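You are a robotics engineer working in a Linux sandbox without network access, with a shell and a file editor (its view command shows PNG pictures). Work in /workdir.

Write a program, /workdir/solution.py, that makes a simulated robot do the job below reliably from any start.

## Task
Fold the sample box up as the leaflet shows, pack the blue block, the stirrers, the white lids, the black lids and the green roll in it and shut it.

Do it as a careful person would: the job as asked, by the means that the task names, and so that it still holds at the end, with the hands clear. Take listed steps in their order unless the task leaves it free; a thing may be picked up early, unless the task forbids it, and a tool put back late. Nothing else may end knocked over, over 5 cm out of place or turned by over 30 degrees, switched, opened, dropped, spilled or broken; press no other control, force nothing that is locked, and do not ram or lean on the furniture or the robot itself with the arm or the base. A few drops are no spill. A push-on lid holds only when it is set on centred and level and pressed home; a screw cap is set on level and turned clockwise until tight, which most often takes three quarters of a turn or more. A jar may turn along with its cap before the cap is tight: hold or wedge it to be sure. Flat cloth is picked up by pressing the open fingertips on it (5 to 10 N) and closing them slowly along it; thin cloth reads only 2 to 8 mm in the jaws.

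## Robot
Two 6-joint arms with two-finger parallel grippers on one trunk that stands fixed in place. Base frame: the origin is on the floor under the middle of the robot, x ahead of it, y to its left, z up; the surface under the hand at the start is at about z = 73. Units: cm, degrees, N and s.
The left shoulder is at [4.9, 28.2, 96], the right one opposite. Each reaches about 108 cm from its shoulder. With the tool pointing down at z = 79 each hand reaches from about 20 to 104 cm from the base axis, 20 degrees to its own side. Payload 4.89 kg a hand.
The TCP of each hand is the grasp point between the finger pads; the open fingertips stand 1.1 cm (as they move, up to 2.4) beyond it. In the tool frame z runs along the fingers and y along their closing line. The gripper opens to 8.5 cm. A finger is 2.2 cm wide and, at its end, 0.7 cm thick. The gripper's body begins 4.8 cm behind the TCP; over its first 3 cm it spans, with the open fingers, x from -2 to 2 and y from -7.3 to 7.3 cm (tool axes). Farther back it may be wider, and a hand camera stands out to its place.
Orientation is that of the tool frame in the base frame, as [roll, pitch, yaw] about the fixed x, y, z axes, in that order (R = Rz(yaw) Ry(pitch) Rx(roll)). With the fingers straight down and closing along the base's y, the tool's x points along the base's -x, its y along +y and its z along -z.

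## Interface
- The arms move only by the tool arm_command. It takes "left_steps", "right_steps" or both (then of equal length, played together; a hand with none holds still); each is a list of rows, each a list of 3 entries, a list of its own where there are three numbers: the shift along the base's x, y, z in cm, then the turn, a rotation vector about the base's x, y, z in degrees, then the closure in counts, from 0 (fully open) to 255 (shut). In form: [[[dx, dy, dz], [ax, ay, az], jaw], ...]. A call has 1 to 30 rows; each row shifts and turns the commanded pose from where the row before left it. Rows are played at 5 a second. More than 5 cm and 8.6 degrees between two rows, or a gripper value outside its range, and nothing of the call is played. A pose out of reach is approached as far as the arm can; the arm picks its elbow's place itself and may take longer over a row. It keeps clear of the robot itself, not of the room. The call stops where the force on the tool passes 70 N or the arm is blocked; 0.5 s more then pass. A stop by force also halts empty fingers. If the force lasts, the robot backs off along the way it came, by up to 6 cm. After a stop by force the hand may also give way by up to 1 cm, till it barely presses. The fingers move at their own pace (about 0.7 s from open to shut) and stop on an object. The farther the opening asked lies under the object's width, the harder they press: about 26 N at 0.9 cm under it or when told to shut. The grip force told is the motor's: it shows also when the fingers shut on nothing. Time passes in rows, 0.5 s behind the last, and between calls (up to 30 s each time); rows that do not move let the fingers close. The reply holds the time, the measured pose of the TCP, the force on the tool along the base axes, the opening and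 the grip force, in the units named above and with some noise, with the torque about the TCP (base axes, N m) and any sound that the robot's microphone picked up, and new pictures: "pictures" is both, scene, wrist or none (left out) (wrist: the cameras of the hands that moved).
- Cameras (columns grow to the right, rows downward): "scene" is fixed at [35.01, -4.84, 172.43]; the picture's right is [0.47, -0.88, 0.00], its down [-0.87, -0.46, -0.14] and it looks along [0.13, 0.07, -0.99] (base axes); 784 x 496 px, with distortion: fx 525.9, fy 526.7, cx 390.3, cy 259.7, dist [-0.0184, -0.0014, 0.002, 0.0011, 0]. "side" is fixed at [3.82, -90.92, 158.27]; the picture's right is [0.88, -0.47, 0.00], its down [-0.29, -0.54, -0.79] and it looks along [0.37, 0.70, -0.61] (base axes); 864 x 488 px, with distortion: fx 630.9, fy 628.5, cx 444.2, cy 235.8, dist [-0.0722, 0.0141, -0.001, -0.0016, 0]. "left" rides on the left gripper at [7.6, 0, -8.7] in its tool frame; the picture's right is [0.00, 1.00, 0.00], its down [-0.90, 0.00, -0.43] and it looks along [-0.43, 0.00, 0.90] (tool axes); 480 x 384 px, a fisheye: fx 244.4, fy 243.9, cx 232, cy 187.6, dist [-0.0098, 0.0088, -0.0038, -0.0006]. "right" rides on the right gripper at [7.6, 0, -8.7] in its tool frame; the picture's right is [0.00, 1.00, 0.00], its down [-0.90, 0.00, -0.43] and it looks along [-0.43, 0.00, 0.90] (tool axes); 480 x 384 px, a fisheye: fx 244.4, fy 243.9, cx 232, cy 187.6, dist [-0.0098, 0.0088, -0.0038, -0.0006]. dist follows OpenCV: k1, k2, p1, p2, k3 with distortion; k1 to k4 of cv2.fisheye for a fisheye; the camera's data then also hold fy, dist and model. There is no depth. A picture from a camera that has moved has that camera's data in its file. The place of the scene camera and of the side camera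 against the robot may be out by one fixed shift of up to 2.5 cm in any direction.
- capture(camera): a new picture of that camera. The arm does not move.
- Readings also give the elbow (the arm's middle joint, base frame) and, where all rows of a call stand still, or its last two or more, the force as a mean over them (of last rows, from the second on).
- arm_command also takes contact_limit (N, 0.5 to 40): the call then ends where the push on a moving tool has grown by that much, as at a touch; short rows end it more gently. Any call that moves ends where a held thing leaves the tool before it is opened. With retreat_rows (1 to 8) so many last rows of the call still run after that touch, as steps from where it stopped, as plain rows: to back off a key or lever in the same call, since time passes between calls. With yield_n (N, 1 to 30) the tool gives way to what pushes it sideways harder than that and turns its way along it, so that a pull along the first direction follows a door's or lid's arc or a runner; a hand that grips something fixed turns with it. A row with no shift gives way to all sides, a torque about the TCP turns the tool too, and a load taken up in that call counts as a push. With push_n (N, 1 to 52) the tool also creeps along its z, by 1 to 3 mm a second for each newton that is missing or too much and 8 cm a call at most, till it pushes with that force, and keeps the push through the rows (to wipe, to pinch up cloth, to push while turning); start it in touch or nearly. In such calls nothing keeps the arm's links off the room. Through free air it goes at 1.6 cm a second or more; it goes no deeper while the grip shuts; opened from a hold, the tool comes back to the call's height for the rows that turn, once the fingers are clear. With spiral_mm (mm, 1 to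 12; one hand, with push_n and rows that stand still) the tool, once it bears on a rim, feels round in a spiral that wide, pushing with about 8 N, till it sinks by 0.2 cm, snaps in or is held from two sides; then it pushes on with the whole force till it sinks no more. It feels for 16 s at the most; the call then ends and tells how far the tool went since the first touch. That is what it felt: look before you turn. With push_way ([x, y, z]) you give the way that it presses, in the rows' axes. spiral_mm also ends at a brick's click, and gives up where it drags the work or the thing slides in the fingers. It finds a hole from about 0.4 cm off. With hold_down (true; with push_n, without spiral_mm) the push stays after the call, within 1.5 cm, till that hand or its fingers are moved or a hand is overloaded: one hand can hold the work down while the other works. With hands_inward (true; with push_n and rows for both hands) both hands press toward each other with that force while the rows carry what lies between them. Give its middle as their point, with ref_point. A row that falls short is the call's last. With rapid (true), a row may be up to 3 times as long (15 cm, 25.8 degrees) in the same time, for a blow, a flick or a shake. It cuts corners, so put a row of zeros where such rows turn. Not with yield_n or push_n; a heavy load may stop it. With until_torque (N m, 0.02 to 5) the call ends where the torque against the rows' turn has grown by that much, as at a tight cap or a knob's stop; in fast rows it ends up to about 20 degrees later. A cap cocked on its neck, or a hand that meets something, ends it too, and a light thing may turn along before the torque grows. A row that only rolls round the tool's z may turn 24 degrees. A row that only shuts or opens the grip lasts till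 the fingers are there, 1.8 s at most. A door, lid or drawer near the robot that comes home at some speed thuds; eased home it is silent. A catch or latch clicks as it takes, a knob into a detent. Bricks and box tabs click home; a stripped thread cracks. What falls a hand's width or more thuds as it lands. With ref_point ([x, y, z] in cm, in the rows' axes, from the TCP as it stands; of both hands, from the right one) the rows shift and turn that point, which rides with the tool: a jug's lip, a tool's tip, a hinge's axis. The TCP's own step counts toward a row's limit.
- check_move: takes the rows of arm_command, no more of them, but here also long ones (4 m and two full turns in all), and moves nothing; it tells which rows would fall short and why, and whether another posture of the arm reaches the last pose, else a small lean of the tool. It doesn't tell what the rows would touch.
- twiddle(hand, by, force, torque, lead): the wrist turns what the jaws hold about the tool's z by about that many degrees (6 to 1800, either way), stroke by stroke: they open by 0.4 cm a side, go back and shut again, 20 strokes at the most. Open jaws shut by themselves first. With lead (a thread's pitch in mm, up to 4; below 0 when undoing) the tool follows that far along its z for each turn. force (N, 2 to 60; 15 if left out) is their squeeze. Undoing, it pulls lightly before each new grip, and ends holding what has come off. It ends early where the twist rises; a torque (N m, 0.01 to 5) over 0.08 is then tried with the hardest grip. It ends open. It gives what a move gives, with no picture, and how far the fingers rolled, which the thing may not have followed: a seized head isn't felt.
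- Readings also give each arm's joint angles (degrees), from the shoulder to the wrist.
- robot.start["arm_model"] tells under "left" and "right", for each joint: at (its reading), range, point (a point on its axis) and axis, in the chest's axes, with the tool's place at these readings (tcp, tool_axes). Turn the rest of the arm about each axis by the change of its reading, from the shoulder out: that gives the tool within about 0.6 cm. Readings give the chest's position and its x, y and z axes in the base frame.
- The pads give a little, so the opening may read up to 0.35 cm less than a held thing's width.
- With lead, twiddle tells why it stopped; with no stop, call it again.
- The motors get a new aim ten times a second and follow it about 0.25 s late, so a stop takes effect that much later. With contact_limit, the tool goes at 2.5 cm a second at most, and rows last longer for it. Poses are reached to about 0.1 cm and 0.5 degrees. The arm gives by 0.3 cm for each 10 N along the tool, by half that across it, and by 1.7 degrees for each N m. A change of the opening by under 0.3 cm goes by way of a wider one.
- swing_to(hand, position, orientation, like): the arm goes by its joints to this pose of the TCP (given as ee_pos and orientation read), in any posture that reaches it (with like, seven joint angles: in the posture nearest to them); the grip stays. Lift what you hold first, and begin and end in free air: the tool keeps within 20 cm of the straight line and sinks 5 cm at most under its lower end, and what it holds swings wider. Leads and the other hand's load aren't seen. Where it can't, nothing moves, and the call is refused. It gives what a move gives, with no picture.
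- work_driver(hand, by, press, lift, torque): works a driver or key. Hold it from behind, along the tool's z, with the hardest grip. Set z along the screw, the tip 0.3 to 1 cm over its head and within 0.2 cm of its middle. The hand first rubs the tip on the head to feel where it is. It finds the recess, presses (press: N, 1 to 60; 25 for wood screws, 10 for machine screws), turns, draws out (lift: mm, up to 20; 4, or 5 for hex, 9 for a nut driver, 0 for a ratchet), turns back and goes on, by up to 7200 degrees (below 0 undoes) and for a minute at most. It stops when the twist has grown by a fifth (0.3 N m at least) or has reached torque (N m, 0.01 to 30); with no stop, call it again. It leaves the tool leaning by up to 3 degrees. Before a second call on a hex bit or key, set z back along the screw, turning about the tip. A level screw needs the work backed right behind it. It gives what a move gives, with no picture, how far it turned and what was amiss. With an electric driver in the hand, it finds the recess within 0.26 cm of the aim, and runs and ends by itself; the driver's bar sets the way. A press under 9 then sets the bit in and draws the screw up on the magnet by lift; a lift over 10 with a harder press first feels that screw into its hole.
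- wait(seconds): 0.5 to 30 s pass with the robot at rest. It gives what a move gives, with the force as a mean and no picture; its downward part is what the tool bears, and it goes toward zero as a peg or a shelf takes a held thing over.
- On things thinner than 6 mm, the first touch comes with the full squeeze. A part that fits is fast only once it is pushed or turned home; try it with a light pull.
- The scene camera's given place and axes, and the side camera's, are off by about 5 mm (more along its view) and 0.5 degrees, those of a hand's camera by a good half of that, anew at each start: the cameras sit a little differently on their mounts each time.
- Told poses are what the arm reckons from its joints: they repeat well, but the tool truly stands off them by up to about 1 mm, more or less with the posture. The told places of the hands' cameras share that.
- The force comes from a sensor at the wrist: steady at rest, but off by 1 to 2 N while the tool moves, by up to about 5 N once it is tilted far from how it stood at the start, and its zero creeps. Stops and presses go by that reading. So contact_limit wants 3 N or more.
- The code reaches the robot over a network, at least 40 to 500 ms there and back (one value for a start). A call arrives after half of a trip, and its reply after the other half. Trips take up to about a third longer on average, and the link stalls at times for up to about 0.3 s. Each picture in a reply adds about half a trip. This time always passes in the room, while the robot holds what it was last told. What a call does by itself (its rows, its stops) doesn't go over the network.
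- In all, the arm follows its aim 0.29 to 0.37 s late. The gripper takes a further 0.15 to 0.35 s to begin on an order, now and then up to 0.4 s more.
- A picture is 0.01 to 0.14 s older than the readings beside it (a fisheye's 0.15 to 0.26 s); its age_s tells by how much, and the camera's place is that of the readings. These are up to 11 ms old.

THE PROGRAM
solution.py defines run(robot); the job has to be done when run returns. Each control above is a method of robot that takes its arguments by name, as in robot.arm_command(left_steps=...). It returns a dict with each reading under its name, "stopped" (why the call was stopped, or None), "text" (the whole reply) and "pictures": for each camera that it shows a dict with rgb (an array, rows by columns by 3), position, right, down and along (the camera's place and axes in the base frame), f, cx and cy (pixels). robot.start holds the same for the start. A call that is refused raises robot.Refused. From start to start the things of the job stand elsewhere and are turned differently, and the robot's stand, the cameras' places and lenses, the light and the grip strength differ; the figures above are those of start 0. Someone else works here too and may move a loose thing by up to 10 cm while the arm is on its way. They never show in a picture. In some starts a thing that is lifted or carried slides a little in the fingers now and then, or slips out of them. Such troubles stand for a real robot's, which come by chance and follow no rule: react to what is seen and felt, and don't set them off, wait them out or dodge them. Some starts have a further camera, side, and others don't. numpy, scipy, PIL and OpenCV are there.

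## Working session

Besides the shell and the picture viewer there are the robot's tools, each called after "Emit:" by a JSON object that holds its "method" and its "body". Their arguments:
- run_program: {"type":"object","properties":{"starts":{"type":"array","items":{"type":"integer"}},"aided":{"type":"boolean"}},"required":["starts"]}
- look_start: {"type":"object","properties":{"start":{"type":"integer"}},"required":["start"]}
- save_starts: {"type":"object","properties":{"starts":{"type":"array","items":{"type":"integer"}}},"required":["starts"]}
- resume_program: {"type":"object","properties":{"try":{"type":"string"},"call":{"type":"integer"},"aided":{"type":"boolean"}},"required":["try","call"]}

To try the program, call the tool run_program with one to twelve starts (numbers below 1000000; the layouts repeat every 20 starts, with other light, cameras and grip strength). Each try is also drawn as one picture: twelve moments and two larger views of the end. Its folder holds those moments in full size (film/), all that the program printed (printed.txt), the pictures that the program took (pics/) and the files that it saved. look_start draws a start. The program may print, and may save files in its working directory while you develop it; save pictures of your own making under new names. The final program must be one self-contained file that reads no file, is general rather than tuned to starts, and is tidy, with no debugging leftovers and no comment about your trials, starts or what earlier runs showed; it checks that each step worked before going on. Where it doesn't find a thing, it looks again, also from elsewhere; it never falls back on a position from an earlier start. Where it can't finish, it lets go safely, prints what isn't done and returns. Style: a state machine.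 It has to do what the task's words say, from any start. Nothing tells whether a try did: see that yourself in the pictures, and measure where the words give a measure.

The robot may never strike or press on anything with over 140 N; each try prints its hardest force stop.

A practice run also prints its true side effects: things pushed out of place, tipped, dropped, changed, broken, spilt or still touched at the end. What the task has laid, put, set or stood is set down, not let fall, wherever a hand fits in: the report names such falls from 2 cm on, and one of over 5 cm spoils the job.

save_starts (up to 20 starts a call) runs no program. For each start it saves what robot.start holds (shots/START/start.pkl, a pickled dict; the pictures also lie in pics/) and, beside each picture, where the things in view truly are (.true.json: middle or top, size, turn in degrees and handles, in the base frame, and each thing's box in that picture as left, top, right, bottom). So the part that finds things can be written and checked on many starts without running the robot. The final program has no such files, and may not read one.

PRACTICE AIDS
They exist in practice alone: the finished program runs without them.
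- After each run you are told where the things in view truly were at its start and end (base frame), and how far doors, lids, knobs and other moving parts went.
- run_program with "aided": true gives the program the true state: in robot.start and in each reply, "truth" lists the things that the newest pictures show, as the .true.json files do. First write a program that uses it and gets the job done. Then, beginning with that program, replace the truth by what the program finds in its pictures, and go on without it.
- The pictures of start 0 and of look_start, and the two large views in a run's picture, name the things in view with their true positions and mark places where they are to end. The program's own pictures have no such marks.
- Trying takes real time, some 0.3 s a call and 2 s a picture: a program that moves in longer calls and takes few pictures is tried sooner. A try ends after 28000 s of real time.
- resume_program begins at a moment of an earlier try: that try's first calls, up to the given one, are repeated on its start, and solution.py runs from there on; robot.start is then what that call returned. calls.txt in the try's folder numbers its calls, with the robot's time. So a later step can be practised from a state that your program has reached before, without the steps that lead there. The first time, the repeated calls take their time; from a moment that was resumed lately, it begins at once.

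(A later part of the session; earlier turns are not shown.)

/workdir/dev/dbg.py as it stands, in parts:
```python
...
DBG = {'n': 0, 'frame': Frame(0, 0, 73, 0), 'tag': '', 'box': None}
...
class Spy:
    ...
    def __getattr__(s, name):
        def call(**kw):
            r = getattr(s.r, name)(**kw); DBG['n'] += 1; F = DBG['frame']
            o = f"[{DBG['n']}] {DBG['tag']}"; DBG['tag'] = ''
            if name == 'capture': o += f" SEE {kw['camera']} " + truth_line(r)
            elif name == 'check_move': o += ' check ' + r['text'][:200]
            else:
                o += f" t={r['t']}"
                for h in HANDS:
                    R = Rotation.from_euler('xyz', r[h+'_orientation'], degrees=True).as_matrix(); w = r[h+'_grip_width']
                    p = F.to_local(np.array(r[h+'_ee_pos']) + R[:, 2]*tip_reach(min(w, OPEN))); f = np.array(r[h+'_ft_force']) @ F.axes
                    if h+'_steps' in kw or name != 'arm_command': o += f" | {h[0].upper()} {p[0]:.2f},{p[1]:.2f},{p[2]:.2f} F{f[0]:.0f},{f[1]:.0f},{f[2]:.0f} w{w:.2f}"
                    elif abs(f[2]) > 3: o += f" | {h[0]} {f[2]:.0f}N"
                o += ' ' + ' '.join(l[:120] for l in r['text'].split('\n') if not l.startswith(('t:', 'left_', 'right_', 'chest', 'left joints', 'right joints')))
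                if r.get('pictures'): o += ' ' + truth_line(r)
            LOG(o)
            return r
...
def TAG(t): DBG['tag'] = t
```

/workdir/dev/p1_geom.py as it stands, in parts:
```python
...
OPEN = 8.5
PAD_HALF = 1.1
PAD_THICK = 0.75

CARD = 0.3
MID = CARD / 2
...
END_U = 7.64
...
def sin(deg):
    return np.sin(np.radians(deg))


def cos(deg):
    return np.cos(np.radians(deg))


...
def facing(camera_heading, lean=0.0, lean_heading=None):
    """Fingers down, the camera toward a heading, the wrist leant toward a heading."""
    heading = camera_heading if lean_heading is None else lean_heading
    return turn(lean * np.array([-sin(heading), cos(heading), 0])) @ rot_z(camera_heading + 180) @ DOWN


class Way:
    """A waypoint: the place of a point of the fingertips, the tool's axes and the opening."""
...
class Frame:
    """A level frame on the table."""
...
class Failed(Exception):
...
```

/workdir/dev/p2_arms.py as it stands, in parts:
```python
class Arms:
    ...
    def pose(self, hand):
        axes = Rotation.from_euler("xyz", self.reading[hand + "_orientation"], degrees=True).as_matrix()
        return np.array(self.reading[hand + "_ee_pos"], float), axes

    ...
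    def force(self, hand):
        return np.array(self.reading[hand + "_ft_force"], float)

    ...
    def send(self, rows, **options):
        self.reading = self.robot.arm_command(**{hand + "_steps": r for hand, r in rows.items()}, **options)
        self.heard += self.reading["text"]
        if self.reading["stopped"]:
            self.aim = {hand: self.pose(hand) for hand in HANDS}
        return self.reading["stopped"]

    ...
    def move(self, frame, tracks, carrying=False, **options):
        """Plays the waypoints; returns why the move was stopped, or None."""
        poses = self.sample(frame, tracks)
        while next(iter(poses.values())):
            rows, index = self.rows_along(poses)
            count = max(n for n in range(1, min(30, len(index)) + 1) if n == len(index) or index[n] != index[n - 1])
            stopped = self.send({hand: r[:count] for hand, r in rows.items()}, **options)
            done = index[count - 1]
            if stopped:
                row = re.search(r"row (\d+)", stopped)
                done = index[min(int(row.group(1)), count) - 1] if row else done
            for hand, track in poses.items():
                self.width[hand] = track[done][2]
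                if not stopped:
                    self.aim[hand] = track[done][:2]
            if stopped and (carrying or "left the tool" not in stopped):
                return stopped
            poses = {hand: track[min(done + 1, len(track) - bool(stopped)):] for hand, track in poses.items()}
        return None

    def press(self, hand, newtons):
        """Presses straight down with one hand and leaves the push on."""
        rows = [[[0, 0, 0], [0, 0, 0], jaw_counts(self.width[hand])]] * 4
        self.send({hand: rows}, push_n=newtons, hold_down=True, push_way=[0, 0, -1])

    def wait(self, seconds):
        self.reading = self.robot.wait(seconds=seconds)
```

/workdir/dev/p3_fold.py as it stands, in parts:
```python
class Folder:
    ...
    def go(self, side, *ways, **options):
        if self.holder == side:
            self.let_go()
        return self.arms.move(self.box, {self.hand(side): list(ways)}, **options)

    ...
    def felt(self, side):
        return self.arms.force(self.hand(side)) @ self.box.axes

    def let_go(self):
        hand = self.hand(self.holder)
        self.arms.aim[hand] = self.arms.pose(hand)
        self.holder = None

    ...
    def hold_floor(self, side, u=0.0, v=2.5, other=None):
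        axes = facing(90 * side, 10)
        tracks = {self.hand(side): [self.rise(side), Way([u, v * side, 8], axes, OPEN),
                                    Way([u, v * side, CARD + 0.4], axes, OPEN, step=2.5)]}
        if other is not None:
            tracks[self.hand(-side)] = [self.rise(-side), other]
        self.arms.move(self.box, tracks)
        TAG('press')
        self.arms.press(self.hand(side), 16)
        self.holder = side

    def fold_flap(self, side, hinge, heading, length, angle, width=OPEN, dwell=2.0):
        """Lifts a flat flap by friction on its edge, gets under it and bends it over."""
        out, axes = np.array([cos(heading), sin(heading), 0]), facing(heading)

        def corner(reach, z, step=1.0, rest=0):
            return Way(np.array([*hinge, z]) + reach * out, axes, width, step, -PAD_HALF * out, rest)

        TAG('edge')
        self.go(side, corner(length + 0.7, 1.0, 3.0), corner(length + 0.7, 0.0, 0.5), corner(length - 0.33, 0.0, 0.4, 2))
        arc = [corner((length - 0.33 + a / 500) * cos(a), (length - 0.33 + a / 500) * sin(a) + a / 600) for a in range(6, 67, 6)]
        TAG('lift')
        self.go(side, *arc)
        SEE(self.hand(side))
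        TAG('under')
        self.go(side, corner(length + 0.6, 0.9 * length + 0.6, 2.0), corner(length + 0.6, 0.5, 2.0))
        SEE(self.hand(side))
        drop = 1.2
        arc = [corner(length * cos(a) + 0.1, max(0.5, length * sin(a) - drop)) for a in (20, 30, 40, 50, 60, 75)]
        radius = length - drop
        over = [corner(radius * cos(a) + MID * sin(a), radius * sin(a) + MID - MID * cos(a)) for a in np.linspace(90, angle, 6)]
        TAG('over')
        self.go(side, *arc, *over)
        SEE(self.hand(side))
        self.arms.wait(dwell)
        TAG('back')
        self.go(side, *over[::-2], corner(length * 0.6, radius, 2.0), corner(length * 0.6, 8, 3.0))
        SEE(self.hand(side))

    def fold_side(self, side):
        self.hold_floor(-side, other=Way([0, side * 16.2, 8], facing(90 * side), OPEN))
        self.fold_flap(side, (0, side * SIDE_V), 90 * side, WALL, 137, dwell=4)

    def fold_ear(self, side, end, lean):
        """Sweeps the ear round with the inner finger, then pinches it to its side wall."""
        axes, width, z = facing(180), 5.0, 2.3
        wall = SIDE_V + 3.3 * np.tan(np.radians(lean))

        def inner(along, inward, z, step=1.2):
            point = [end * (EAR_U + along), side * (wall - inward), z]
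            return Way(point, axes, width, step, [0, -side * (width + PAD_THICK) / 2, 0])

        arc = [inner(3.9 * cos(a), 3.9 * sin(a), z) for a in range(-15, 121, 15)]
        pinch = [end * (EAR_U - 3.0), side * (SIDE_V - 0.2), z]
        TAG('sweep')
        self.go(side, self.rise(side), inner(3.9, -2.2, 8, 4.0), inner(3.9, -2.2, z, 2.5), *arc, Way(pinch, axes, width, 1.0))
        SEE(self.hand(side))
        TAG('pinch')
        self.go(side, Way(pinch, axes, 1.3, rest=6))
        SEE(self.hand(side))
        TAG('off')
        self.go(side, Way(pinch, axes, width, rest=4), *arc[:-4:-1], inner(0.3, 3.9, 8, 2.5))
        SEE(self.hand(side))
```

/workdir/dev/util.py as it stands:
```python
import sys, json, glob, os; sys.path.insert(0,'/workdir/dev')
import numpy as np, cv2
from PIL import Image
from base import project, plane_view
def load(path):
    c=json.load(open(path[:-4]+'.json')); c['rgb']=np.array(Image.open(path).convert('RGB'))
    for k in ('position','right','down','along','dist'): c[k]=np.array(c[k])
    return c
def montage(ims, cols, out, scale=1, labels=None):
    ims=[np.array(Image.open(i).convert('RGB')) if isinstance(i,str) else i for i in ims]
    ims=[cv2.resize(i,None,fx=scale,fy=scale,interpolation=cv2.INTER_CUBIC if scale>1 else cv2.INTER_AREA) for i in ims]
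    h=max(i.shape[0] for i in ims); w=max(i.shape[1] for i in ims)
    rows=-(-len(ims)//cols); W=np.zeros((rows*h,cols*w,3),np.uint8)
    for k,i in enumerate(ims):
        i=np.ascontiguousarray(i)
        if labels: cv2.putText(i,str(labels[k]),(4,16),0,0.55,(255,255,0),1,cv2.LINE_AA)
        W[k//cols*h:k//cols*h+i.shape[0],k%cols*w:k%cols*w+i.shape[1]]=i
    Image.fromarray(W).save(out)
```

Emit:
{"method": "resume_program", "body": {"try": "runs/006_start4", "call": 3, "aided": true}}

```text
start 4: the program ran to its end; ended at 14 s after 8 calls; force stops 0; side effects: sample box is still touched; picture: runs/007_start4/film.png
truly, at the start (base frame, cm): sample box middle [42.5, 1.1, 73.1], turned -89.0 degrees; blue block middle [62.1, 22.0, 73.8], turned 149.0 degrees; sample box inside top [42.7, 1.1, 73.3], turned -89.0 degrees; stirrers middle [27.8, -20.6, 73.8], turned 146.0 degrees; white lids middle [26.8, 22.0, 73.8], turned -41.0 degrees; black lids middle [47.7, -26.2, 73.8], turned 142.0 degrees; green roll middle [42.0, 21.1, 73.8], turned -106.0 degrees; sample box right lid wing middle [62.5, -9.6, 73.1], turned to 0.0 degrees (shut 90.0, open 0.0); sample box right back ear middle [52.6, -10.7, 73.1], turned to 0.0 degrees (shut 90.0, open 0.0); leaflet middle [68.6, -51.5, 86.3], turned -90.0 degrees; folded blue t-shirt middle [43.1, 45.8, 75.9], turned -89.0 degrees; leaflet middle [83.7, -2.2, 86.3], turned -90.0 degrees; folded red t-shirt middle [43.8, 46.1, 73.9], turned -91.0 degrees; sample box right side middle [42.7, -10.9, 73.1], turned to 0.0 degrees (shut 90.0, open 0.0); brass thumb nut middle [42.7, -45.7, 79.9], turned -90.0 degrees; sample box lid middle [62.0, 1.4, 73.1], turned to 0.0 degrees (shut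 90.0, open 0.0)
truly, at the end (base frame, cm): sample box middle [42.5, 1.2, 73.1], turned -89.0 degrees; blue block middle [62.1, 22.0, 73.8], turned 149.0 degrees; sample box inside top [42.7, 1.2, 73.3], turned -89.0 degrees; stirrers middle [27.8, -20.6, 73.8], turned 146.0 degrees; white lids middle [26.8, 22.0, 73.8], turned -41.0 degrees; black lids middle [47.7, -26.2, 73.8], turned 142.0 degrees; green roll middle [42.0, 21.1, 73.8], turned -106.0 degrees; sample box right side middle [42.7, -10.8, 73.1], turned to 0.0 degrees (shut 90.0, open 0.0); sample box left side middle [42.4, 13.3, 73.1], turned to 0.0 degrees (shut 90.0, open 0.0); sample box back wall middle [52.6, 1.4, 73.1], turned to 0.0 degrees (shut 90.0, open 0.0); sample box front wall middle [32.5, 1.1, 73.1], turned to 0.0 degrees (shut 90.0, open 0.0); sample box right back ear middle [52.7, -10.6, 73.2], turned to 0.0 degrees (shut 90.0, open 0.0); sample box right front ear middle [32.5, -10.9, 73.2], turned to 0.0 degrees (shut 90.0, open 0.0); sample box wall top middle [29.8, 1.0, 73.2], turned to -0.0 degrees (shut 90.0, open 0.0); sample box left back ear middle [52.3, 13.4, 73.2], turned to 0.0 degrees (shut 90.0, open 0.0); sample box left front ear middle [32.1, 13.1, 73.2], turned to 0.0 degrees (shut 90.0, open 0.0)
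truly, parts that move: sample box right lid wing turns from 90 (shut) to 0 (open) degrees: 0 at the start, 0 to 0 on the way, 0 at the end; sample box right back ear turns from 90 (shut) to 0 (open) degrees: 0 at the start, 0 to 0 on the way, 0 at the end; sample box right side turns from 90 (shut) to 0 (open) degrees: 0 at the start, 0 to 14.7 on the way, 0 at the end; sample box lid turns from 90 (shut) to 0 (open) degrees: 0 at the start, 0 to 0 on the way, 0 at the end; sample box left side turns from 90 (shut) to 0 (open) degrees: 0 at the start, 0 to 0 on the way, 0 at the end; sample box front wall turns from 90 (shut) to 0 (open) degrees: -0 at the start, -0 to -0 on the way, 0 at the end; sample box back wall turns from 90 (shut) to 0 (open) degrees: -0 at the start, -0 to -0 on the way, 0 at the end; sample box wall top turns from 90 (shut) to 0 (open) degrees: -0 at the start, -0 to -0 on the way, -0 at the end
```

```bash
cd /workdir; ./L
```

```text
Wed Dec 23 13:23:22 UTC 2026
/workdir/runs/007_start4
[1]  t=9.3 | l 16N | R -0.04,-15.32,0.46 F0,-5,-1 w8.53 
[2]  SEE right box[42.5, 1.2, 73.1] yaw1.0 tilt0 RS=5
[3]  t=10.6 | l 16N | R -0.03,-15.16,1.28 F-0,-8,-3 w8.48 
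[4]  SEE right box[42.5, 1.2, 73.1] yaw1.0 tilt0 RS=15
[5]  t=12.1 | l 16N | R -0.05,-14.32,2.76 F-0,0,-1 w8.53 
[6]  SEE right box[42.5, 1.2, 73.1] yaw1.0 tilt0
[7]  t=13.6 | l 16N | R -0.02,-13.44,3.81 F-0,0,-0 w8.53 
[8]  SEE right box[42.5, 1.2, 73.1] yaw1.0 tilt0
```

```bash
cd /workdir; python3 - <<'EOF'
s=open('dev/p2_arms.py').read()
s=s.replace("""            poses = {hand: track[min(done + 1, len(track) - bool(stopped)):] for hand, track in poses.items()}
        return None
""","""            poses = {hand: track[min(done + 1, len(track) - bool(stopped)):] for hand, track in poses.items()}
        return None

    def settle(self, hand):
        \"\"\"Takes the measured pose of a hand in free air as its aim, if the two have drifted apart.\"\"\"
        if np.linalg.norm(self.pose(hand)[0] - self.aim[hand][0]) > 0.2:
            self.aim[hand] = self.pose(hand)
""")
s=s.replace("""        self.send({hand: rows}, push_n=newtons, hold_down=True, push_way=[0, 0, -1])
""","""        self.send({hand: rows}, push_n=newtons, hold_down=True, push_way=[0, 0, -1])

    def unpress(self, hand):
        \"\"\"After a kept push the aim lies below the tool by what the arm gives.\"\"\"
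        tcp, axes = self.pose(hand)
        self.aim[hand] = (tcp - [0, 0, GIVE * max(0.0, self.force(hand)[2])], self.aim[hand][1])
""")
open('dev/p2_arms.py','w').write(s)
s=open('dev/p1_geom.py').read()
s=s.replace("PAD_THICK = 0.75\n","PAD_THICK = 0.75\nGIVE = 0.034\n")
open('dev/p1_geom.py','w').write(s)
s=open('dev/p3_fold.py').read()
s=s.replace("""        hand = self.hand(self.holder)
        self.arms.aim[hand] = self.arms.pose(hand)
""","""        self.arms.unpress(self.hand(self.holder))
""")
s=s.replace("""        self.arms.move(self.box, tracks)
        TAG('press')
        self.arms.press(self.hand(side), 16)""","""        self.arms.move(self.box, tracks)
        for hand in tracks:
            self.arms.settle(hand)
        TAG('press')
        self.arms.press(self.hand(side), 26)""")
a=s.index("    def fold_flap"); b=s.index("    def fold_side")
s=s[:a]+'''    def bite(self, side, corner, out, length, newtons):
        """Brings the fingertips down beside an edge and pushes on it; returns the reach at which they push so hard."""
        reach = length - newtons / 30
        TAG('edge')
        self.go(side, corner(length + 0.7, 1.0, 3.0), corner(length + 0.7, -0.05, 0.6), corner(reach, -0.05, 0.5, 1))
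        for _ in range(3):
            missing = newtons - self.felt(side) @ out
            if missing < 4:
                return reach - missing / 30
            reach -= missing / 30
            self.go(side, corner(reach, -0.05, 0.5, 1))
        raise Failed("the fingers found no edge to lift")

    def fold_flap(self, side, hinge, heading, length, angle, width=OPEN, dwell=2.0):
        """Lifts a flat flap by friction on its edge, gets under it and bends it over."""
        out, axes = np.array([cos(heading), sin(heading), 0]), facing(heading)

        def corner(reach, z, step=1.0, rest=0):
            return Way(np.array([*hinge, z]) + reach * out, axes, width, step, -PAD_HALF * out, rest)

        tight = self.bite(side, corner, out, length, 16)
        arc = [corner((tight + a / 400) * cos(a), (tight + a / 400) * sin(a)) for a in range(8, 65, 8)]
        TAG('lift')
        self.go(side, *arc)
        SEE(self.hand(side))
        drop = 1.2
        under = [corner(length + 0.6, 0.9 * length + 0.4, 2.0), corner(length + 0.6, 0.5, 2.0)]
        arc = [corner(length * cos(a) + 0.1, max(0.5, length * sin(a) - drop)) for a in (25, 37, 49, 61, 75)]
        radius = length - drop
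        over = [corner(radius * cos(a) + MID * sin(a), radius * sin(a) + MID - MID * cos(a)) for a in np.linspace(90, angle, 5)]
        over[-1].rest = round(5 * dwell)
        TAG('over')
        self.go(side, *under, *arc, *over)
        TAG('back')
        self.go(side, corner(0, radius + 0.3, 1.5), corner(length * 0.6, 8, 3.0))

    def raise_front(self, side):
        out, hinge, length = np.array([-1.0, 0, 0]), np.array([-END_U, 0, 0]), 10.26
        axes = facing(180)

        def corner(reach, z, step=1.6, rest=0):
            return Way(hinge + [-reach, 0, z], axes, OPEN, step, -PAD_HALF * out, rest)

        self.go(side, self.rise(side), corner(length + 0.7, 8, 4.0))
        tight = self.bite(side, corner, out, length, 10)
        TAG('lift')
        self.go(side, *[corner((tight - a / 300) * cos(a), (tight - a / 300) * sin(a)) for a in (3, 7, 12, 18, 26, 34, 42, 50, 58)])
        SEE(self.hand(side))
        self.go(side, corner(length + 1.2, 10, 2.5))
        SEE(self.hand(side))

    def roll_front(self, side):
        width, lean, v = 4.5, 25, 3.0 * side
        tilted, upright = facing(90 * side, lean, 180), facing(90 * side)
        across = np.array([cos(lean), 0, sin(lean)])

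        def back(inward, z, step=1.5):
            return Way([inward - END_U, v, z], tilted, width, step, across * (width / 2 + PAD_THICK))

        rise = [back(-10.0 * cos(a) - 0.5, 10.0 * sin(a) - 1.3) for a in (25, 35, 45, 55, 65, 77)]
        over = [back(0.1 + 4.3 * sin(a) + a / 450, 4.9 + 4.0 * cos(a) + a / 200, 1.0) for a in range(0, 91, 15)]
        TAG('up')
        self.go(side, back(-11.8, 11, 4.0), back(-11.8, 3.0, 3.0), *rise, over[0])
        SEE('side')
        TAG('over')
        self.go(side, *over[1:4])
        SEE('side')
        self.go(side, *over[4:])
        SEE('side')
        TAG('down')
        self.go(side, Way([1.75 - END_U, v, 3.0], upright, 3.7, 0.7), Way([0.9 - END_U, v, 2.0], upright, 3.7, 0.7))
        SEE('side')
        TAG('pinch')
        self.go(side, Way([0.35 - END_U, v, 1.8], upright, 3.7, 0.7), Way([0.35 - END_U, v, 1.8], upright, 0.3, rest=5))
        SEE('side')
        TAG('off')
        self.go(side, Way([0.35 - END_U, v, 1.8], upright, 3.7, rest=3), Way([0.35 - END_U, v, 8], upright, 3.7, 2.5))
        SEE('side')

'''+s[b:]
s=s.replace("WALL, 137, dwell=4)","WALL, 137, dwell=2)")
s=s.replace("""Way(pinch, axes, width, 1.0))
        SEE(self.hand(side))
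        TAG('pinch')
        self.go(side, Way(pinch, axes, 1.3, rest=6))
        SEE(self.hand(side))
""","""Way(pinch, axes, width, 1.0),
                Way(pinch, axes, 1.4, rest=5))
""")
open('dev/p3_fold.py','w').write(s)
EOF
cat > dev/e4.py <<'EOF'
def run(robot):
    global SEE
    robot=Spy(robot)
    def SEE(c): robot.capture(camera=c)
    box=Frame(42.5,1.15,73,0.8); DBG['frame']=box
    f=Folder(robot,box)
    f.fold_side(-1); f.fold_side(1)
    f.fold_ear(1,-1,12)
    f.hold_floor(1,u=1,v=3.5,other=Way([-11,-14,8],facing(180),5))
    f.fold_ear(-1,-1,12)
    f.raise_front(-1)
    f.roll_front(-1)
EOF
./B e4
```

```text
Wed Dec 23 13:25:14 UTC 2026
```

Emit:
{"method": "run_program", "body": {"starts": [4], "aided": true}}

```text
start 4: the program ran to its end; ended at 87 s after 42 calls; force stops 0; side effects: sample box is still touched; picture: runs/008_start4/film.png
truly, at the start (base frame, cm): sample box middle [42.5, 1.1, 73.1], turned -89.0 degrees; blue block middle [62.1, 22.0, 73.8], turned 149.0 degrees; sample box inside top [42.7, 1.1, 73.3], turned -89.0 degrees; stirrers middle [27.8, -20.6, 73.8], turned 146.0 degrees; white lids middle [26.8, 22.0, 73.8], turned -41.0 degrees; black lids middle [47.7, -26.2, 73.8], turned 142.0 degrees; green roll middle [42.0, 21.1, 73.8], turned -106.0 degrees; sample box right lid wing middle [62.5, -9.6, 73.1], turned to 0.0 degrees (shut 90.0, open 0.0); sample box right back ear middle [52.6, -10.7, 73.1], turned to 0.0 degrees (shut 90.0, open 0.0); leaflet middle [68.6, -51.5, 86.3], turned -90.0 degrees; folded blue t-shirt middle [43.1, 45.8, 75.9], turned -89.0 degrees; leaflet middle [83.7, -2.2, 86.3], turned -90.0 degrees; folded red t-shirt middle [43.8, 46.1, 73.9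], turned -91.0 degrees; sample box right side middle [42.7, -10.9, 73.1], turned to 0.0 degrees (shut 90.0, open 0.0); brass thumb nut middle [42.7, -45.7, 79.9], turned -90.0 degrees; sample box lid middle [62.0, 1.4, 73.1], turned to 0.0 degrees (shut 90.0, open 0.0)
truly, at the end (base frame, cm): sample box middle [42.7, 1.2, 73.1], turned -89.0 degrees; blue block middle [62.1, 22.0, 73.8], turned 149.0 degrees; sample box inside top [42.9, 1.2, 73.3], turned -89.0 degrees; stirrers middle [27.8, -20.6, 73.8], turned 146.0 degrees; white lids middle [26.8, 22.0, 73.8], turned -41.0 degrees; black lids middle [47.7, -26.2, 73.8], turned 142.0 degrees; green roll middle [42.0, 21.1, 73.8], turned -106.0 degrees; sample box left side middle [42.6, 11.6, 75.4], turned to 70.8 degrees (shut 90.0, open 0.0); sample box left front ear middle [35.5, 8.7, 76.3], turned to 93.4 degrees (shut 90.0, open 0.0); sample box back wall middle [52.8, 1.3, 73.1], turned to 0.1 degrees (shut 90.0, open 0.0); sample box inner wall middle [27.4, 0.9, 73.6], turned to -1.5 degrees (shut 90.0, open 0.0); sample box left back ear middle [52.5, 11.8, 75.3], turned to -1.3 degrees (shut 90.0, open 0.0); sample box front wall middle [32.7, 1.0, 73.3], turned to 3.9 degrees (shut 90.0, open 0.0); sample box wall top middle [30.0, 0.9, 73.5], turned to 0.6 degrees (shut 90.0, open 0.0); sample box right side middle [42.9, -9.4, 75.3], turned to 68.4 degrees (shut 90.0, open 0.0); sample box right front ear middle [35.5, -6.8, 76.4], turned to 88.2 degrees (shut 90.0, open 0.0)
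truly, parts that move: sample box right lid wing turns from 90 (shut) to 0 (open) degrees: 0 at the start, 0 to 0 on the way, 0 at the end; sample box right back ear turns from 90 (shut) to 0 (open) degrees: 0 at the start, 0 to 0 on the way, -0 at the end; sample box right side turns from 90 (shut) to 0 (open) degrees: 0 at the start, 0 to 133.2 on the way, 68.4 at the end; sample box lid turns from 90 (shut) to 0 (open) degrees: 0 at the start, 0 to 0 on the way, 0 at the end; sample box left side turns from 90 (shut) to 0 (open) degrees: 0 at the start, 0 to 135.3 on the way, 70.8 at the end; sample box front wall turns from 90 (shut) to 0 (open) degrees: -0 at the start, -0 to 3.9 on the way, 3.9 at the end; sample box back wall turns from 90 (shut) to 0 (open) degrees: -0 at the start, -0 to 0.1 on the way, 0.1 at the end; sample box wall top turns from 90 (shut) to 0 (open) degrees: -0 at the start, -0 to 0.6 on the way, 0.6 at the end
```

```bash
cd /workdir; ./L
```

```text
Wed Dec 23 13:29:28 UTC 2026
/workdir/runs/008_start4
[1]  t=4.0 | L -0.02,2.47,0.70 F0,0,1 w8.53 | R -0.05,-16.19,8.06 F0,0,-0 w8.53 
[2] press t=5.6 | L 0.01,2.44,0.38 F-5,-0,26 w8.55 
[3] edge t=8.2 | l 26N | R -0.07,-15.34,0.00 F-0,-14,1 w8.53 
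[4] lift t=10.5 | l 26N | R -0.08,-12.82,4.19 F-1,-9,8 w8.55 
[5]  SEE right box[42.5, 1.3, 73.1] yaw1.0 tilt0 RS=63
[6] over t=16.8 | l 26N | R -0.09,-8.25,2.86 F-1,-1,3 w8.53 
[7] back t=18.4 | l 26N | R -0.14,-13.61,8.04 F-0,0,0 w8.53 
[8]  t=21.4 | L -0.07,16.06,7.89 F0,-0,0 w8.53 | R -0.12,-2.55,0.83 F-0,0,0 w8.53 
[9] press t=22.9 | R -0.07,-2.51,0.38 F-6,-2,26 w8.55 
[10] edge t=25.5 | L -0.03,15.45,-0.02 F1,20,4 w8.53 | r 26N 
[11] lift t=27.9 | L -0.02,12.84,4.22 F1,8,7 w8.55 | r 26N 
[12]  SEE left box[42.6, 1.1, 73.1] yaw1.0 tilt0 RS=72 LS=65
[13] over t=34.2 | L -0.11,8.34,2.71 F1,6,2 w8.53 | r 26N 
[14] back t=35.8 | L -0.12,13.46,7.93 F0,-0,-1 w8.53 | r 25N 
[15] sweep t=43.5 | L -4.42,9.39,2.22 F1,0,1 w1.40 | r 25N 
[16]  t=45.1 | L -4.42,9.39,2.22 F1,0,1 w1.40 | r 25N 
[17] off t=48.0 | L -7.79,9.23,7.94 F0,0,-0 w4.97 | r 25N 
[18]  SEE left box[42.6, 1.2, 73.1] yaw1.0 tilt0 RS=72 LS=71 LFE=93
[19]  t=52.8 | L 0.91,3.44,0.73 F1,0,0 w8.53 | R -11.10,-13.97,7.81 F-1,0,-0 w4.99 
[20] press t=54.3 | L 0.96,3.40,0.39 F-5,3,24 w8.55 
[21] sweep t=59.7 | l 26N | R -4.39,-9.41,2.31 F0,0,0 w1.43 
[22] off t=62.7 | l 26N | R -7.67,-9.27,8.02 F-1,1,-1 w5.04 
[23]  SEE right box[42.7, 1.2, 73.1] yaw1.0 tilt0 RS=68 LS=71 RFE=88 LFE=93
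[24]  t=64.6 | l 27N | R -19.78,0.02,8.03 F-0,1,-0 w8.53 
[25] edge t=67.2 | l 26N | R -18.79,0.06,0.01 F-3,0,-0 w8.53 
[26]  t=68.3 | l 26N | R -18.76,0.04,0.01 F-9,1,1 w8.53 
[27] lift t=70.9 | l 26N | R -13.82,-0.04,8.10 F-1,1,-1 w8.53 
[28]  SEE right box[42.7, 1.2, 73.1] yaw1.0 tilt0 RS=68 LS=71 RFE=88 LFE=93 FW=4
[29]  t=72.4 | l 25N | R -20.31,-0.02,10.05 F-0,0,-0 w8.53 
[30]  SEE right box[42.7, 1.2, 73.1] yaw1.0 tilt0 RS=68 LS=71 RFE=88 LFE=93 FW=4
[31] up t=75.9 | l 25N | R -22.26,-3.00,8.14 F-1,-0,1 w4.52 right hand out of reach, approached as far as the arm can: row 13 (row 13: the arm would meet the robot's body; short by
[32]  SEE side box[42.7, 1.2, 73.1] yaw1.0 tilt0 RS=68 LS=71 RFE=88 LFE=93 FW=4
[33] over t=78.0 | l 25N | R -19.16,-2.94,7.20 F-1,-0,1 w4.52 
[34]  SEE side box[42.7, 1.2, 73.1] yaw1.0 tilt0 RS=68 LS=71 RFE=88 LFE=93 FW=4
[35]  t=79.9 | l 25N | R -17.77,-2.93,4.63 F-1,-0,1 w4.52 
[36]  SEE side box[42.7, 1.2, 73.1] yaw1.0 tilt0 RS=68 LS=71 RFE=88 LFE=93 FW=4
[37] down t=82.0 | l 25N | R -18.73,-2.97,2.54 F0,0,-0 w3.72 
[38]  SEE side box[42.7, 1.2, 73.1] yaw1.0 tilt0 RS=68 LS=71 RFE=88 LFE=93 FW=4
[39] pinch t=84.3 | l 26N | R -19.28,-2.95,2.34 F0,0,0 w0.29 
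[40]  SEE side box[42.7, 1.2, 73.1] yaw1.0 tilt0 RS=68 LS=71 RFE=88 LFE=93 FW=4
[41] off t=86.6 | l 26N | R -19.31,-2.97,8.57 F-1,-0,-1 w3.69 
[42]  SEE side box[42.7, 1.2, 73.1] yaw1.0 tilt0 RS=68 LS=71 RFE=88 LFE=93 FW=4
```

```bash
cd /workdir; python3 - <<'EOF'
import sys; sys.path.insert(0,'/workdir/dev')
from util import *
fs=sorted(glob.glob('/workdir/runs/008_start4/pics/0*_side.png'))[1:]
fr=sorted(glob.glob('/workdir/runs/008_start4/pics/0*_right.png'))
montage([fs[0],fs[4],fr[-2],'/workdir/runs/008_start4/film/11_87s.png' if os.path.exists('/workdir/runs/008_start4/film/11_87s.png') else fr[-1]],2,'/tmp/a.png',.9)
EOF
```

```text
(no output)
```

View /tmp/a.png

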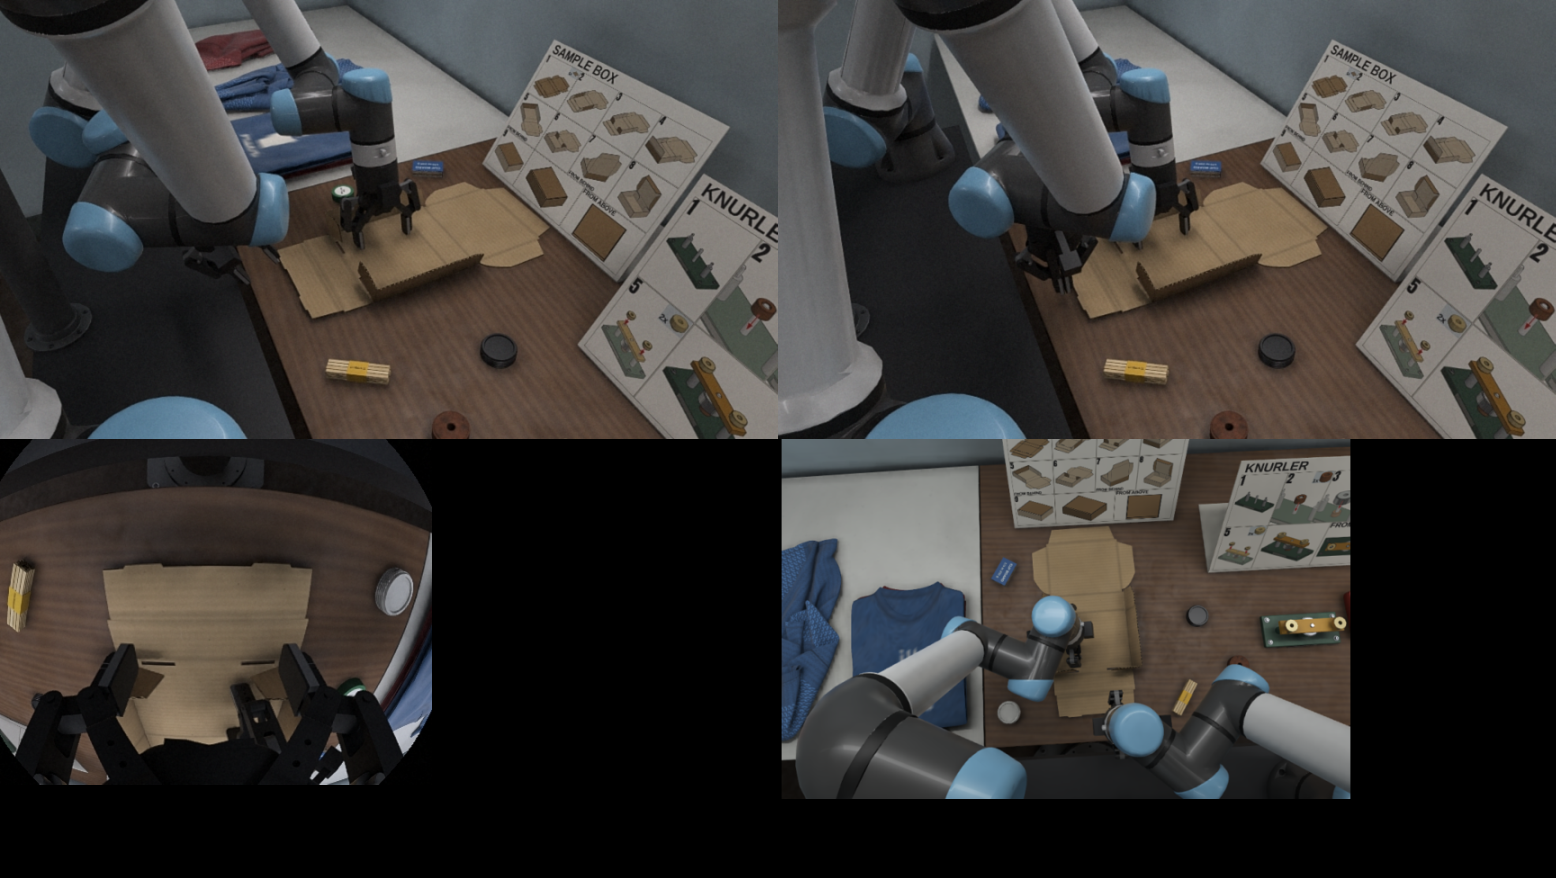

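```bash
cd /workdir; python3 - <<'EOF'
s=open('dev/p2_arms.py').read()
s=s.replace("""                if not stopped:
                    self.aim[hand] = track[done][:2]
""","""                if not stopped:
                    short = f"{hand} hand out of reach" in self.reading["text"]
                    self.aim[hand] = self.pose(hand) if short else track[done][:2]
""")
open('dev/p2_arms.py','w').write(s)
s=open('dev/p3_fold.py').read()
a=s.index("    def raise_front"); b=s.index("    def fold_side")
s=s[:a]+'''    def raise_front(self, side):
        out, hinge, length = np.array([-1.0, 0, 0]), np.array([-END_U, 0, 0]), 9.96
        axes = facing(180)

        def corner(reach, z, step=1.6, rest=0):
            return Way(hinge + [-reach, 0, z], axes, 4.5, step, -PAD_HALF * out, rest)

        self.go(side, self.rise(side), corner(length + 0.9, 8, 4.0))
        tight = self.bite(side, corner, out, length, 15)
        for grp in ((3,7),(12,),(18,),(26,34),(42,50,58)):
            TAG('lift')
            self.go(side, *[corner((tight - a / 300) * cos(a), (tight - a / 300) * sin(a)) for a in grp])
            SEE(self.hand(side))
        self.go(side, corner(length + 1.2, 10, 2.5))
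        SEE(self.hand(side))

    def roll_front(self, side):
        width, v = 4.5, 3.0 * side
        upright = facing(90 * side)

        def back(inward, z, lean=0, step=1.5):
            across = np.array([cos(lean), 0, sin(lean)])
            return Way([inward - END_U, v, z], facing(90 * side, lean, 180), width, step, across * (width / 2 + PAD_THICK))

        rise = [back(-10.0 * cos(a) - 0.1, 10.0 * sin(a) - 1.3, max(0, a - 45) / 3) for a in (25, 35, 45, 55, 65, 77)]
        over = [back(0.1 + 4.3 * sin(a) + a / 450, 4.9 + 4.0 * cos(a) + a / 200, min(25, 13 + a / 4), 1.0) for a in range(0, 91, 15)]
        TAG('up')
        self.go(side, back(-10.7, 10, 0, 4.0), back(-10.7, 3.0, 0, 3.0), *rise, over[0])
        SEE('side')
        TAG('over')
        self.go(side, *over[1:4])
        SEE('side')
        self.go(side, *over[4:])
        SEE('side')
        TAG('down')
        self.go(side, Way([1.75 - END_U, v, 3.0], upright, 3.7, 0.7), Way([0.9 - END_U, v, 2.0], upright, 3.7, 0.7))
        SEE('side')
        TAG('pinch')
        self.go(side, Way([0.35 - END_U, v, 1.8], upright, 3.7, 0.7), Way([0.35 - END_U, v, 1.8], upright, 0.3, rest=5))
        SEE('side')
        TAG('off')
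        self.go(side, Way([0.35 - END_U, v, 1.8], upright, 3.7, rest=3), Way([0.35 - END_U, v, 8], upright, 3.7, 2.5))
        SEE('side')

'''+s[b:]
open('dev/p3_fold.py','w').write(s)
s=open('dev/dbg.py').read()
s=s.replace("""        def call(**kw):
""","""        def call(**kw):
""")
s+='''
def begin(robot, x, y, yaw, holder=None, cls=None):
    global SEE
    robot = Spy(robot)
    def SEE(c): return robot.capture(camera=c)
    box = Frame(x, y, 73, yaw); DBG['frame'] = box
    f = (cls or Folder)(robot, box); f.holder = holder
    return f
'''
open('dev/dbg.py','w').write(s)
EOF
cat > dev/e4.py <<'EOF'
def run(robot):
    f=begin(robot,42.65,1.2,0.8,1)
    f.raise_front(-1)
    f.roll_front(-1)
EOF
./B e4
```

```text
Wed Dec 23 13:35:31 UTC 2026
```

Emit:
{"method": "resume_program", "body": {"try": "runs/008_start4", "call": 22, "aided": true}}

```text
start 4: the program ran to its end; ended at 93 s after 26 calls; force stops 0; side effects: sample box is still touched; picture: runs/009_start4/film.png
truly, at the start (base frame, cm): sample box middle [42.5, 1.1, 73.1], turned -89.0 degrees; blue block middle [62.1, 22.0, 73.8], turned 149.0 degrees; sample box inside top [42.7, 1.1, 73.3], turned -89.0 degrees; stirrers middle [27.8, -20.6, 73.8], turned 146.0 degrees; white lids middle [26.8, 22.0, 73.8], turned -41.0 degrees; black lids middle [47.7, -26.2, 73.8], turned 142.0 degrees; green roll middle [42.0, 21.1, 73.8], turned -106.0 degrees; sample box right lid wing middle [62.5, -9.6, 73.1], turned to 0.0 degrees (shut 90.0, open 0.0); sample box right back ear middle [52.6, -10.7, 73.1], turned to 0.0 degrees (shut 90.0, open 0.0); leaflet middle [68.6, -51.5, 86.3], turned -90.0 degrees; folded blue t-shirt middle [43.1, 45.8, 75.9], turned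 -89.0 degrees; leaflet middle [83.7, -2.2, 86.3], turned -90.0 degrees; folded red t-shirt middle [43.8, 46.1, 73.9], turned -91.0 degrees; sample box right side middle [42.7, -10.9, 73.1], turned to 0.0 degrees (shut 90.0, open 0.0); brass thumb nut middle [42.7, -45.7, 79.9], turned -90.0 degrees; sample box lid middle [62.0, 1.4, 73.1], turned to 0.0 degrees (shut 90.0, open 0.0)
truly, at the end (base frame, cm): sample box middle [42.9, 1.1, 73.1], turned -89.0 degrees; blue block middle [62.1, 22.0, 73.8], turned 149.0 degrees; sample box inside top [43.1, 1.1, 73.3], turned -89.0 degrees; stirrers middle [27.8, -20.6, 73.8], turned 146.0 degrees; white lids middle [26.8, 22.0, 73.8], turned -41.0 degrees; black lids middle [47.7, -26.2, 73.8], turned 142.0 degrees; green roll middle [42.0, 21.1, 73.8], turned -106.0 degrees; sample box left side middle [42.7, 11.6, 75.4], turned to 70.8 degrees (shut 90.0, open 0.0); sample box right front ear middle [35.6, -6.8, 76.4], turned to 88.2 degrees (shut 90.0, open 0.0); sample box left front ear middle [35.6, 8.7, 76.3], turned to 93.4 degrees (shut 90.0, open 0.0); sample box back wall middle [52.9, 1.3, 73.1], turned to 0.1 degrees (shut 90.0, open 0.0); sample box front wall middle [32.9, 1.0, 73.2], turned to 1.7 degrees (shut 90.0, open 0.0); sample box left back ear middle [52.7, 11.8, 75.3], turned to -1.2 degrees (shut 90.0, open 0.0); sample box wall top middle [30.2, 0.9, 73.3], turned to 2.1 degrees (shut 90.0, open 0.0); sample box inner wall middle [27.5, 0.9, 73.4], turned to -1.5 degrees (shut 90.0, open 0.0); sample box right side middle [43.1, -9.4, 75.3], turned to 68.4 degrees (shut 90.0, open 0.0)
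truly, parts that move: sample box right lid wing turns from 90 (shut) to 0 (open) degrees: 0 at the start, 0 to 0 on the way, 0 at the end; sample box right back ear turns from 90 (shut) to 0 (open) degrees: 0 at the start, 0 to 0 on the way, -0 at the end; sample box right side turns from 90 (shut) to 0 (open) degrees: 0 at the start, 0 to 133.2 on the way, 68.4 at the end; sample box lid turns from 90 (shut) to 0 (open) degrees: 0 at the start, 0 to 0 on the way, 0 at the end; sample box left side turns from 90 (shut) to 0 (open) degrees: 0 at the start, 0 to 135.3 on the way, 70.8 at the end; sample box front wall turns from 90 (shut) to 0 (open) degrees: -0 at the start, -0 to 16.9 on the way, 1.7 at the end; sample box back wall turns from 90 (shut) to 0 (open) degrees: -0 at the start, -0 to 0.1 on the way, 0.1 at the end; sample box wall top turns from 90 (shut) to 0 (open) degrees: -0 at the start, -0 to 16.8 on the way, 2.1 at the end
```

```bash
cd /workdir; ./L
```

```text
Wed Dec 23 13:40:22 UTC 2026
/workdir/runs/009_start4
[1]  t=64.5 | l 27N | R -19.61,-0.07,8.02 F-1,1,-0 w4.55 
[2] edge t=67.0 | l 25N | R -18.55,-0.01,0.01 F-13,1,5 w4.55 
[3] lift t=68.2 | l 25N | R -18.39,-0.06,0.98 F-10,-0,0 w4.55 
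[4]  SEE right box[42.8, 1.2, 73.1] yaw1.0 tilt0 RS=68 LS=71 RFE=88 LFE=93 FW=4 WT=2 IW=2
[5] lift t=69.3 | l 25N | R -18.22,-0.09,1.85 F-10,0,0 w4.55 
[6]  SEE right box[42.9, 1.2, 73.1] yaw1.0 tilt0 RS=68 LS=71 RFE=88 LFE=93 FW=6 WT=5 IW=5
[7] lift t=70.4 | l 25N | R -17.94,-0.09,2.84 F-10,-1,1 w4.55 
[8]  SEE right box[42.9, 1.2, 73.1] yaw1.0 tilt0 RS=68 LS=71 RFE=88 LFE=93 FW=8 WT=9 IW=8
[9] lift t=71.7 | l 24N | R -16.71,-0.05,5.12 F-9,-1,2 w4.55 
[10]  SEE right box[42.9, 1.2, 73.1] yaw1.0 tilt0 RS=68 LS=71 RFE=88 LFE=93 FW=17 WT=17 IW=14
[11] lift t=73.2 | l 25N | R -13.58,0.01,7.79 F-1,0,-0 w4.55 
[12]  SEE right box[42.9, 1.2, 73.1] yaw1.0 tilt0 RS=68 LS=71 RFE=88 LFE=93 FW=2 WT=2
[13]  t=74.7 | l 25N | R -19.93,-0.04,10.01 F-0,0,0 w4.55 
[14]  SEE right box[42.9, 1.2, 73.1] yaw1.0 tilt0 RS=68 LS=71 RFE=88 LFE=93 FW=2 WT=2
[15] up t=81.6 | l 25N | R -10.44,-3.00,8.23 F-1,-1,0 w4.55 
[16]  SEE side box[42.9, 1.1, 73.1] yaw1.0 tilt0 RS=68 LS=71 RFE=88 LFE=93 FW=2 WT=2
[17] over t=83.7 | l 25N | R -7.16,-3.00,6.78 F-0,-0,0 w4.55 
[18]  SEE side box[42.9, 1.1, 73.1] yaw1.0 tilt0 RS=68 LS=71 RFE=88 LFE=93 FW=2 WT=2
[19]  t=85.6 | l 25N | R -5.76,-3.03,4.13 F-0,0,1 w4.55 
[20]  SEE side box[42.9, 1.1, 73.1] yaw1.0 tilt0 RS=68 LS=71 RFE=88 LFE=93 FW=2 WT=2
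[21] down t=87.8 | l 25N | R -6.70,-3.03,2.05 F0,-0,1 w3.77 
[22]  SEE side box[42.9, 1.1, 73.1] yaw1.0 tilt0 RS=68 LS=71 RFE=88 LFE=93 FW=2 WT=2
[23] pinch t=90.1 | l 25N | R -7.26,-2.99,1.84 F-0,-1,0 w0.29 
[24]  SEE side box[42.9, 1.1, 73.1] yaw1.0 tilt0 RS=68 LS=71 RFE=88 LFE=93 FW=2 WT=2
[25] off t=92.4 | l 25N | R -7.32,-3.01,7.96 F0,0,0 w3.69 
[26]  SEE side box[42.9, 1.1, 73.1] yaw1.0 tilt0 RS=68 LS=71 RFE=88 LFE=93 FW=2 WT=2
```

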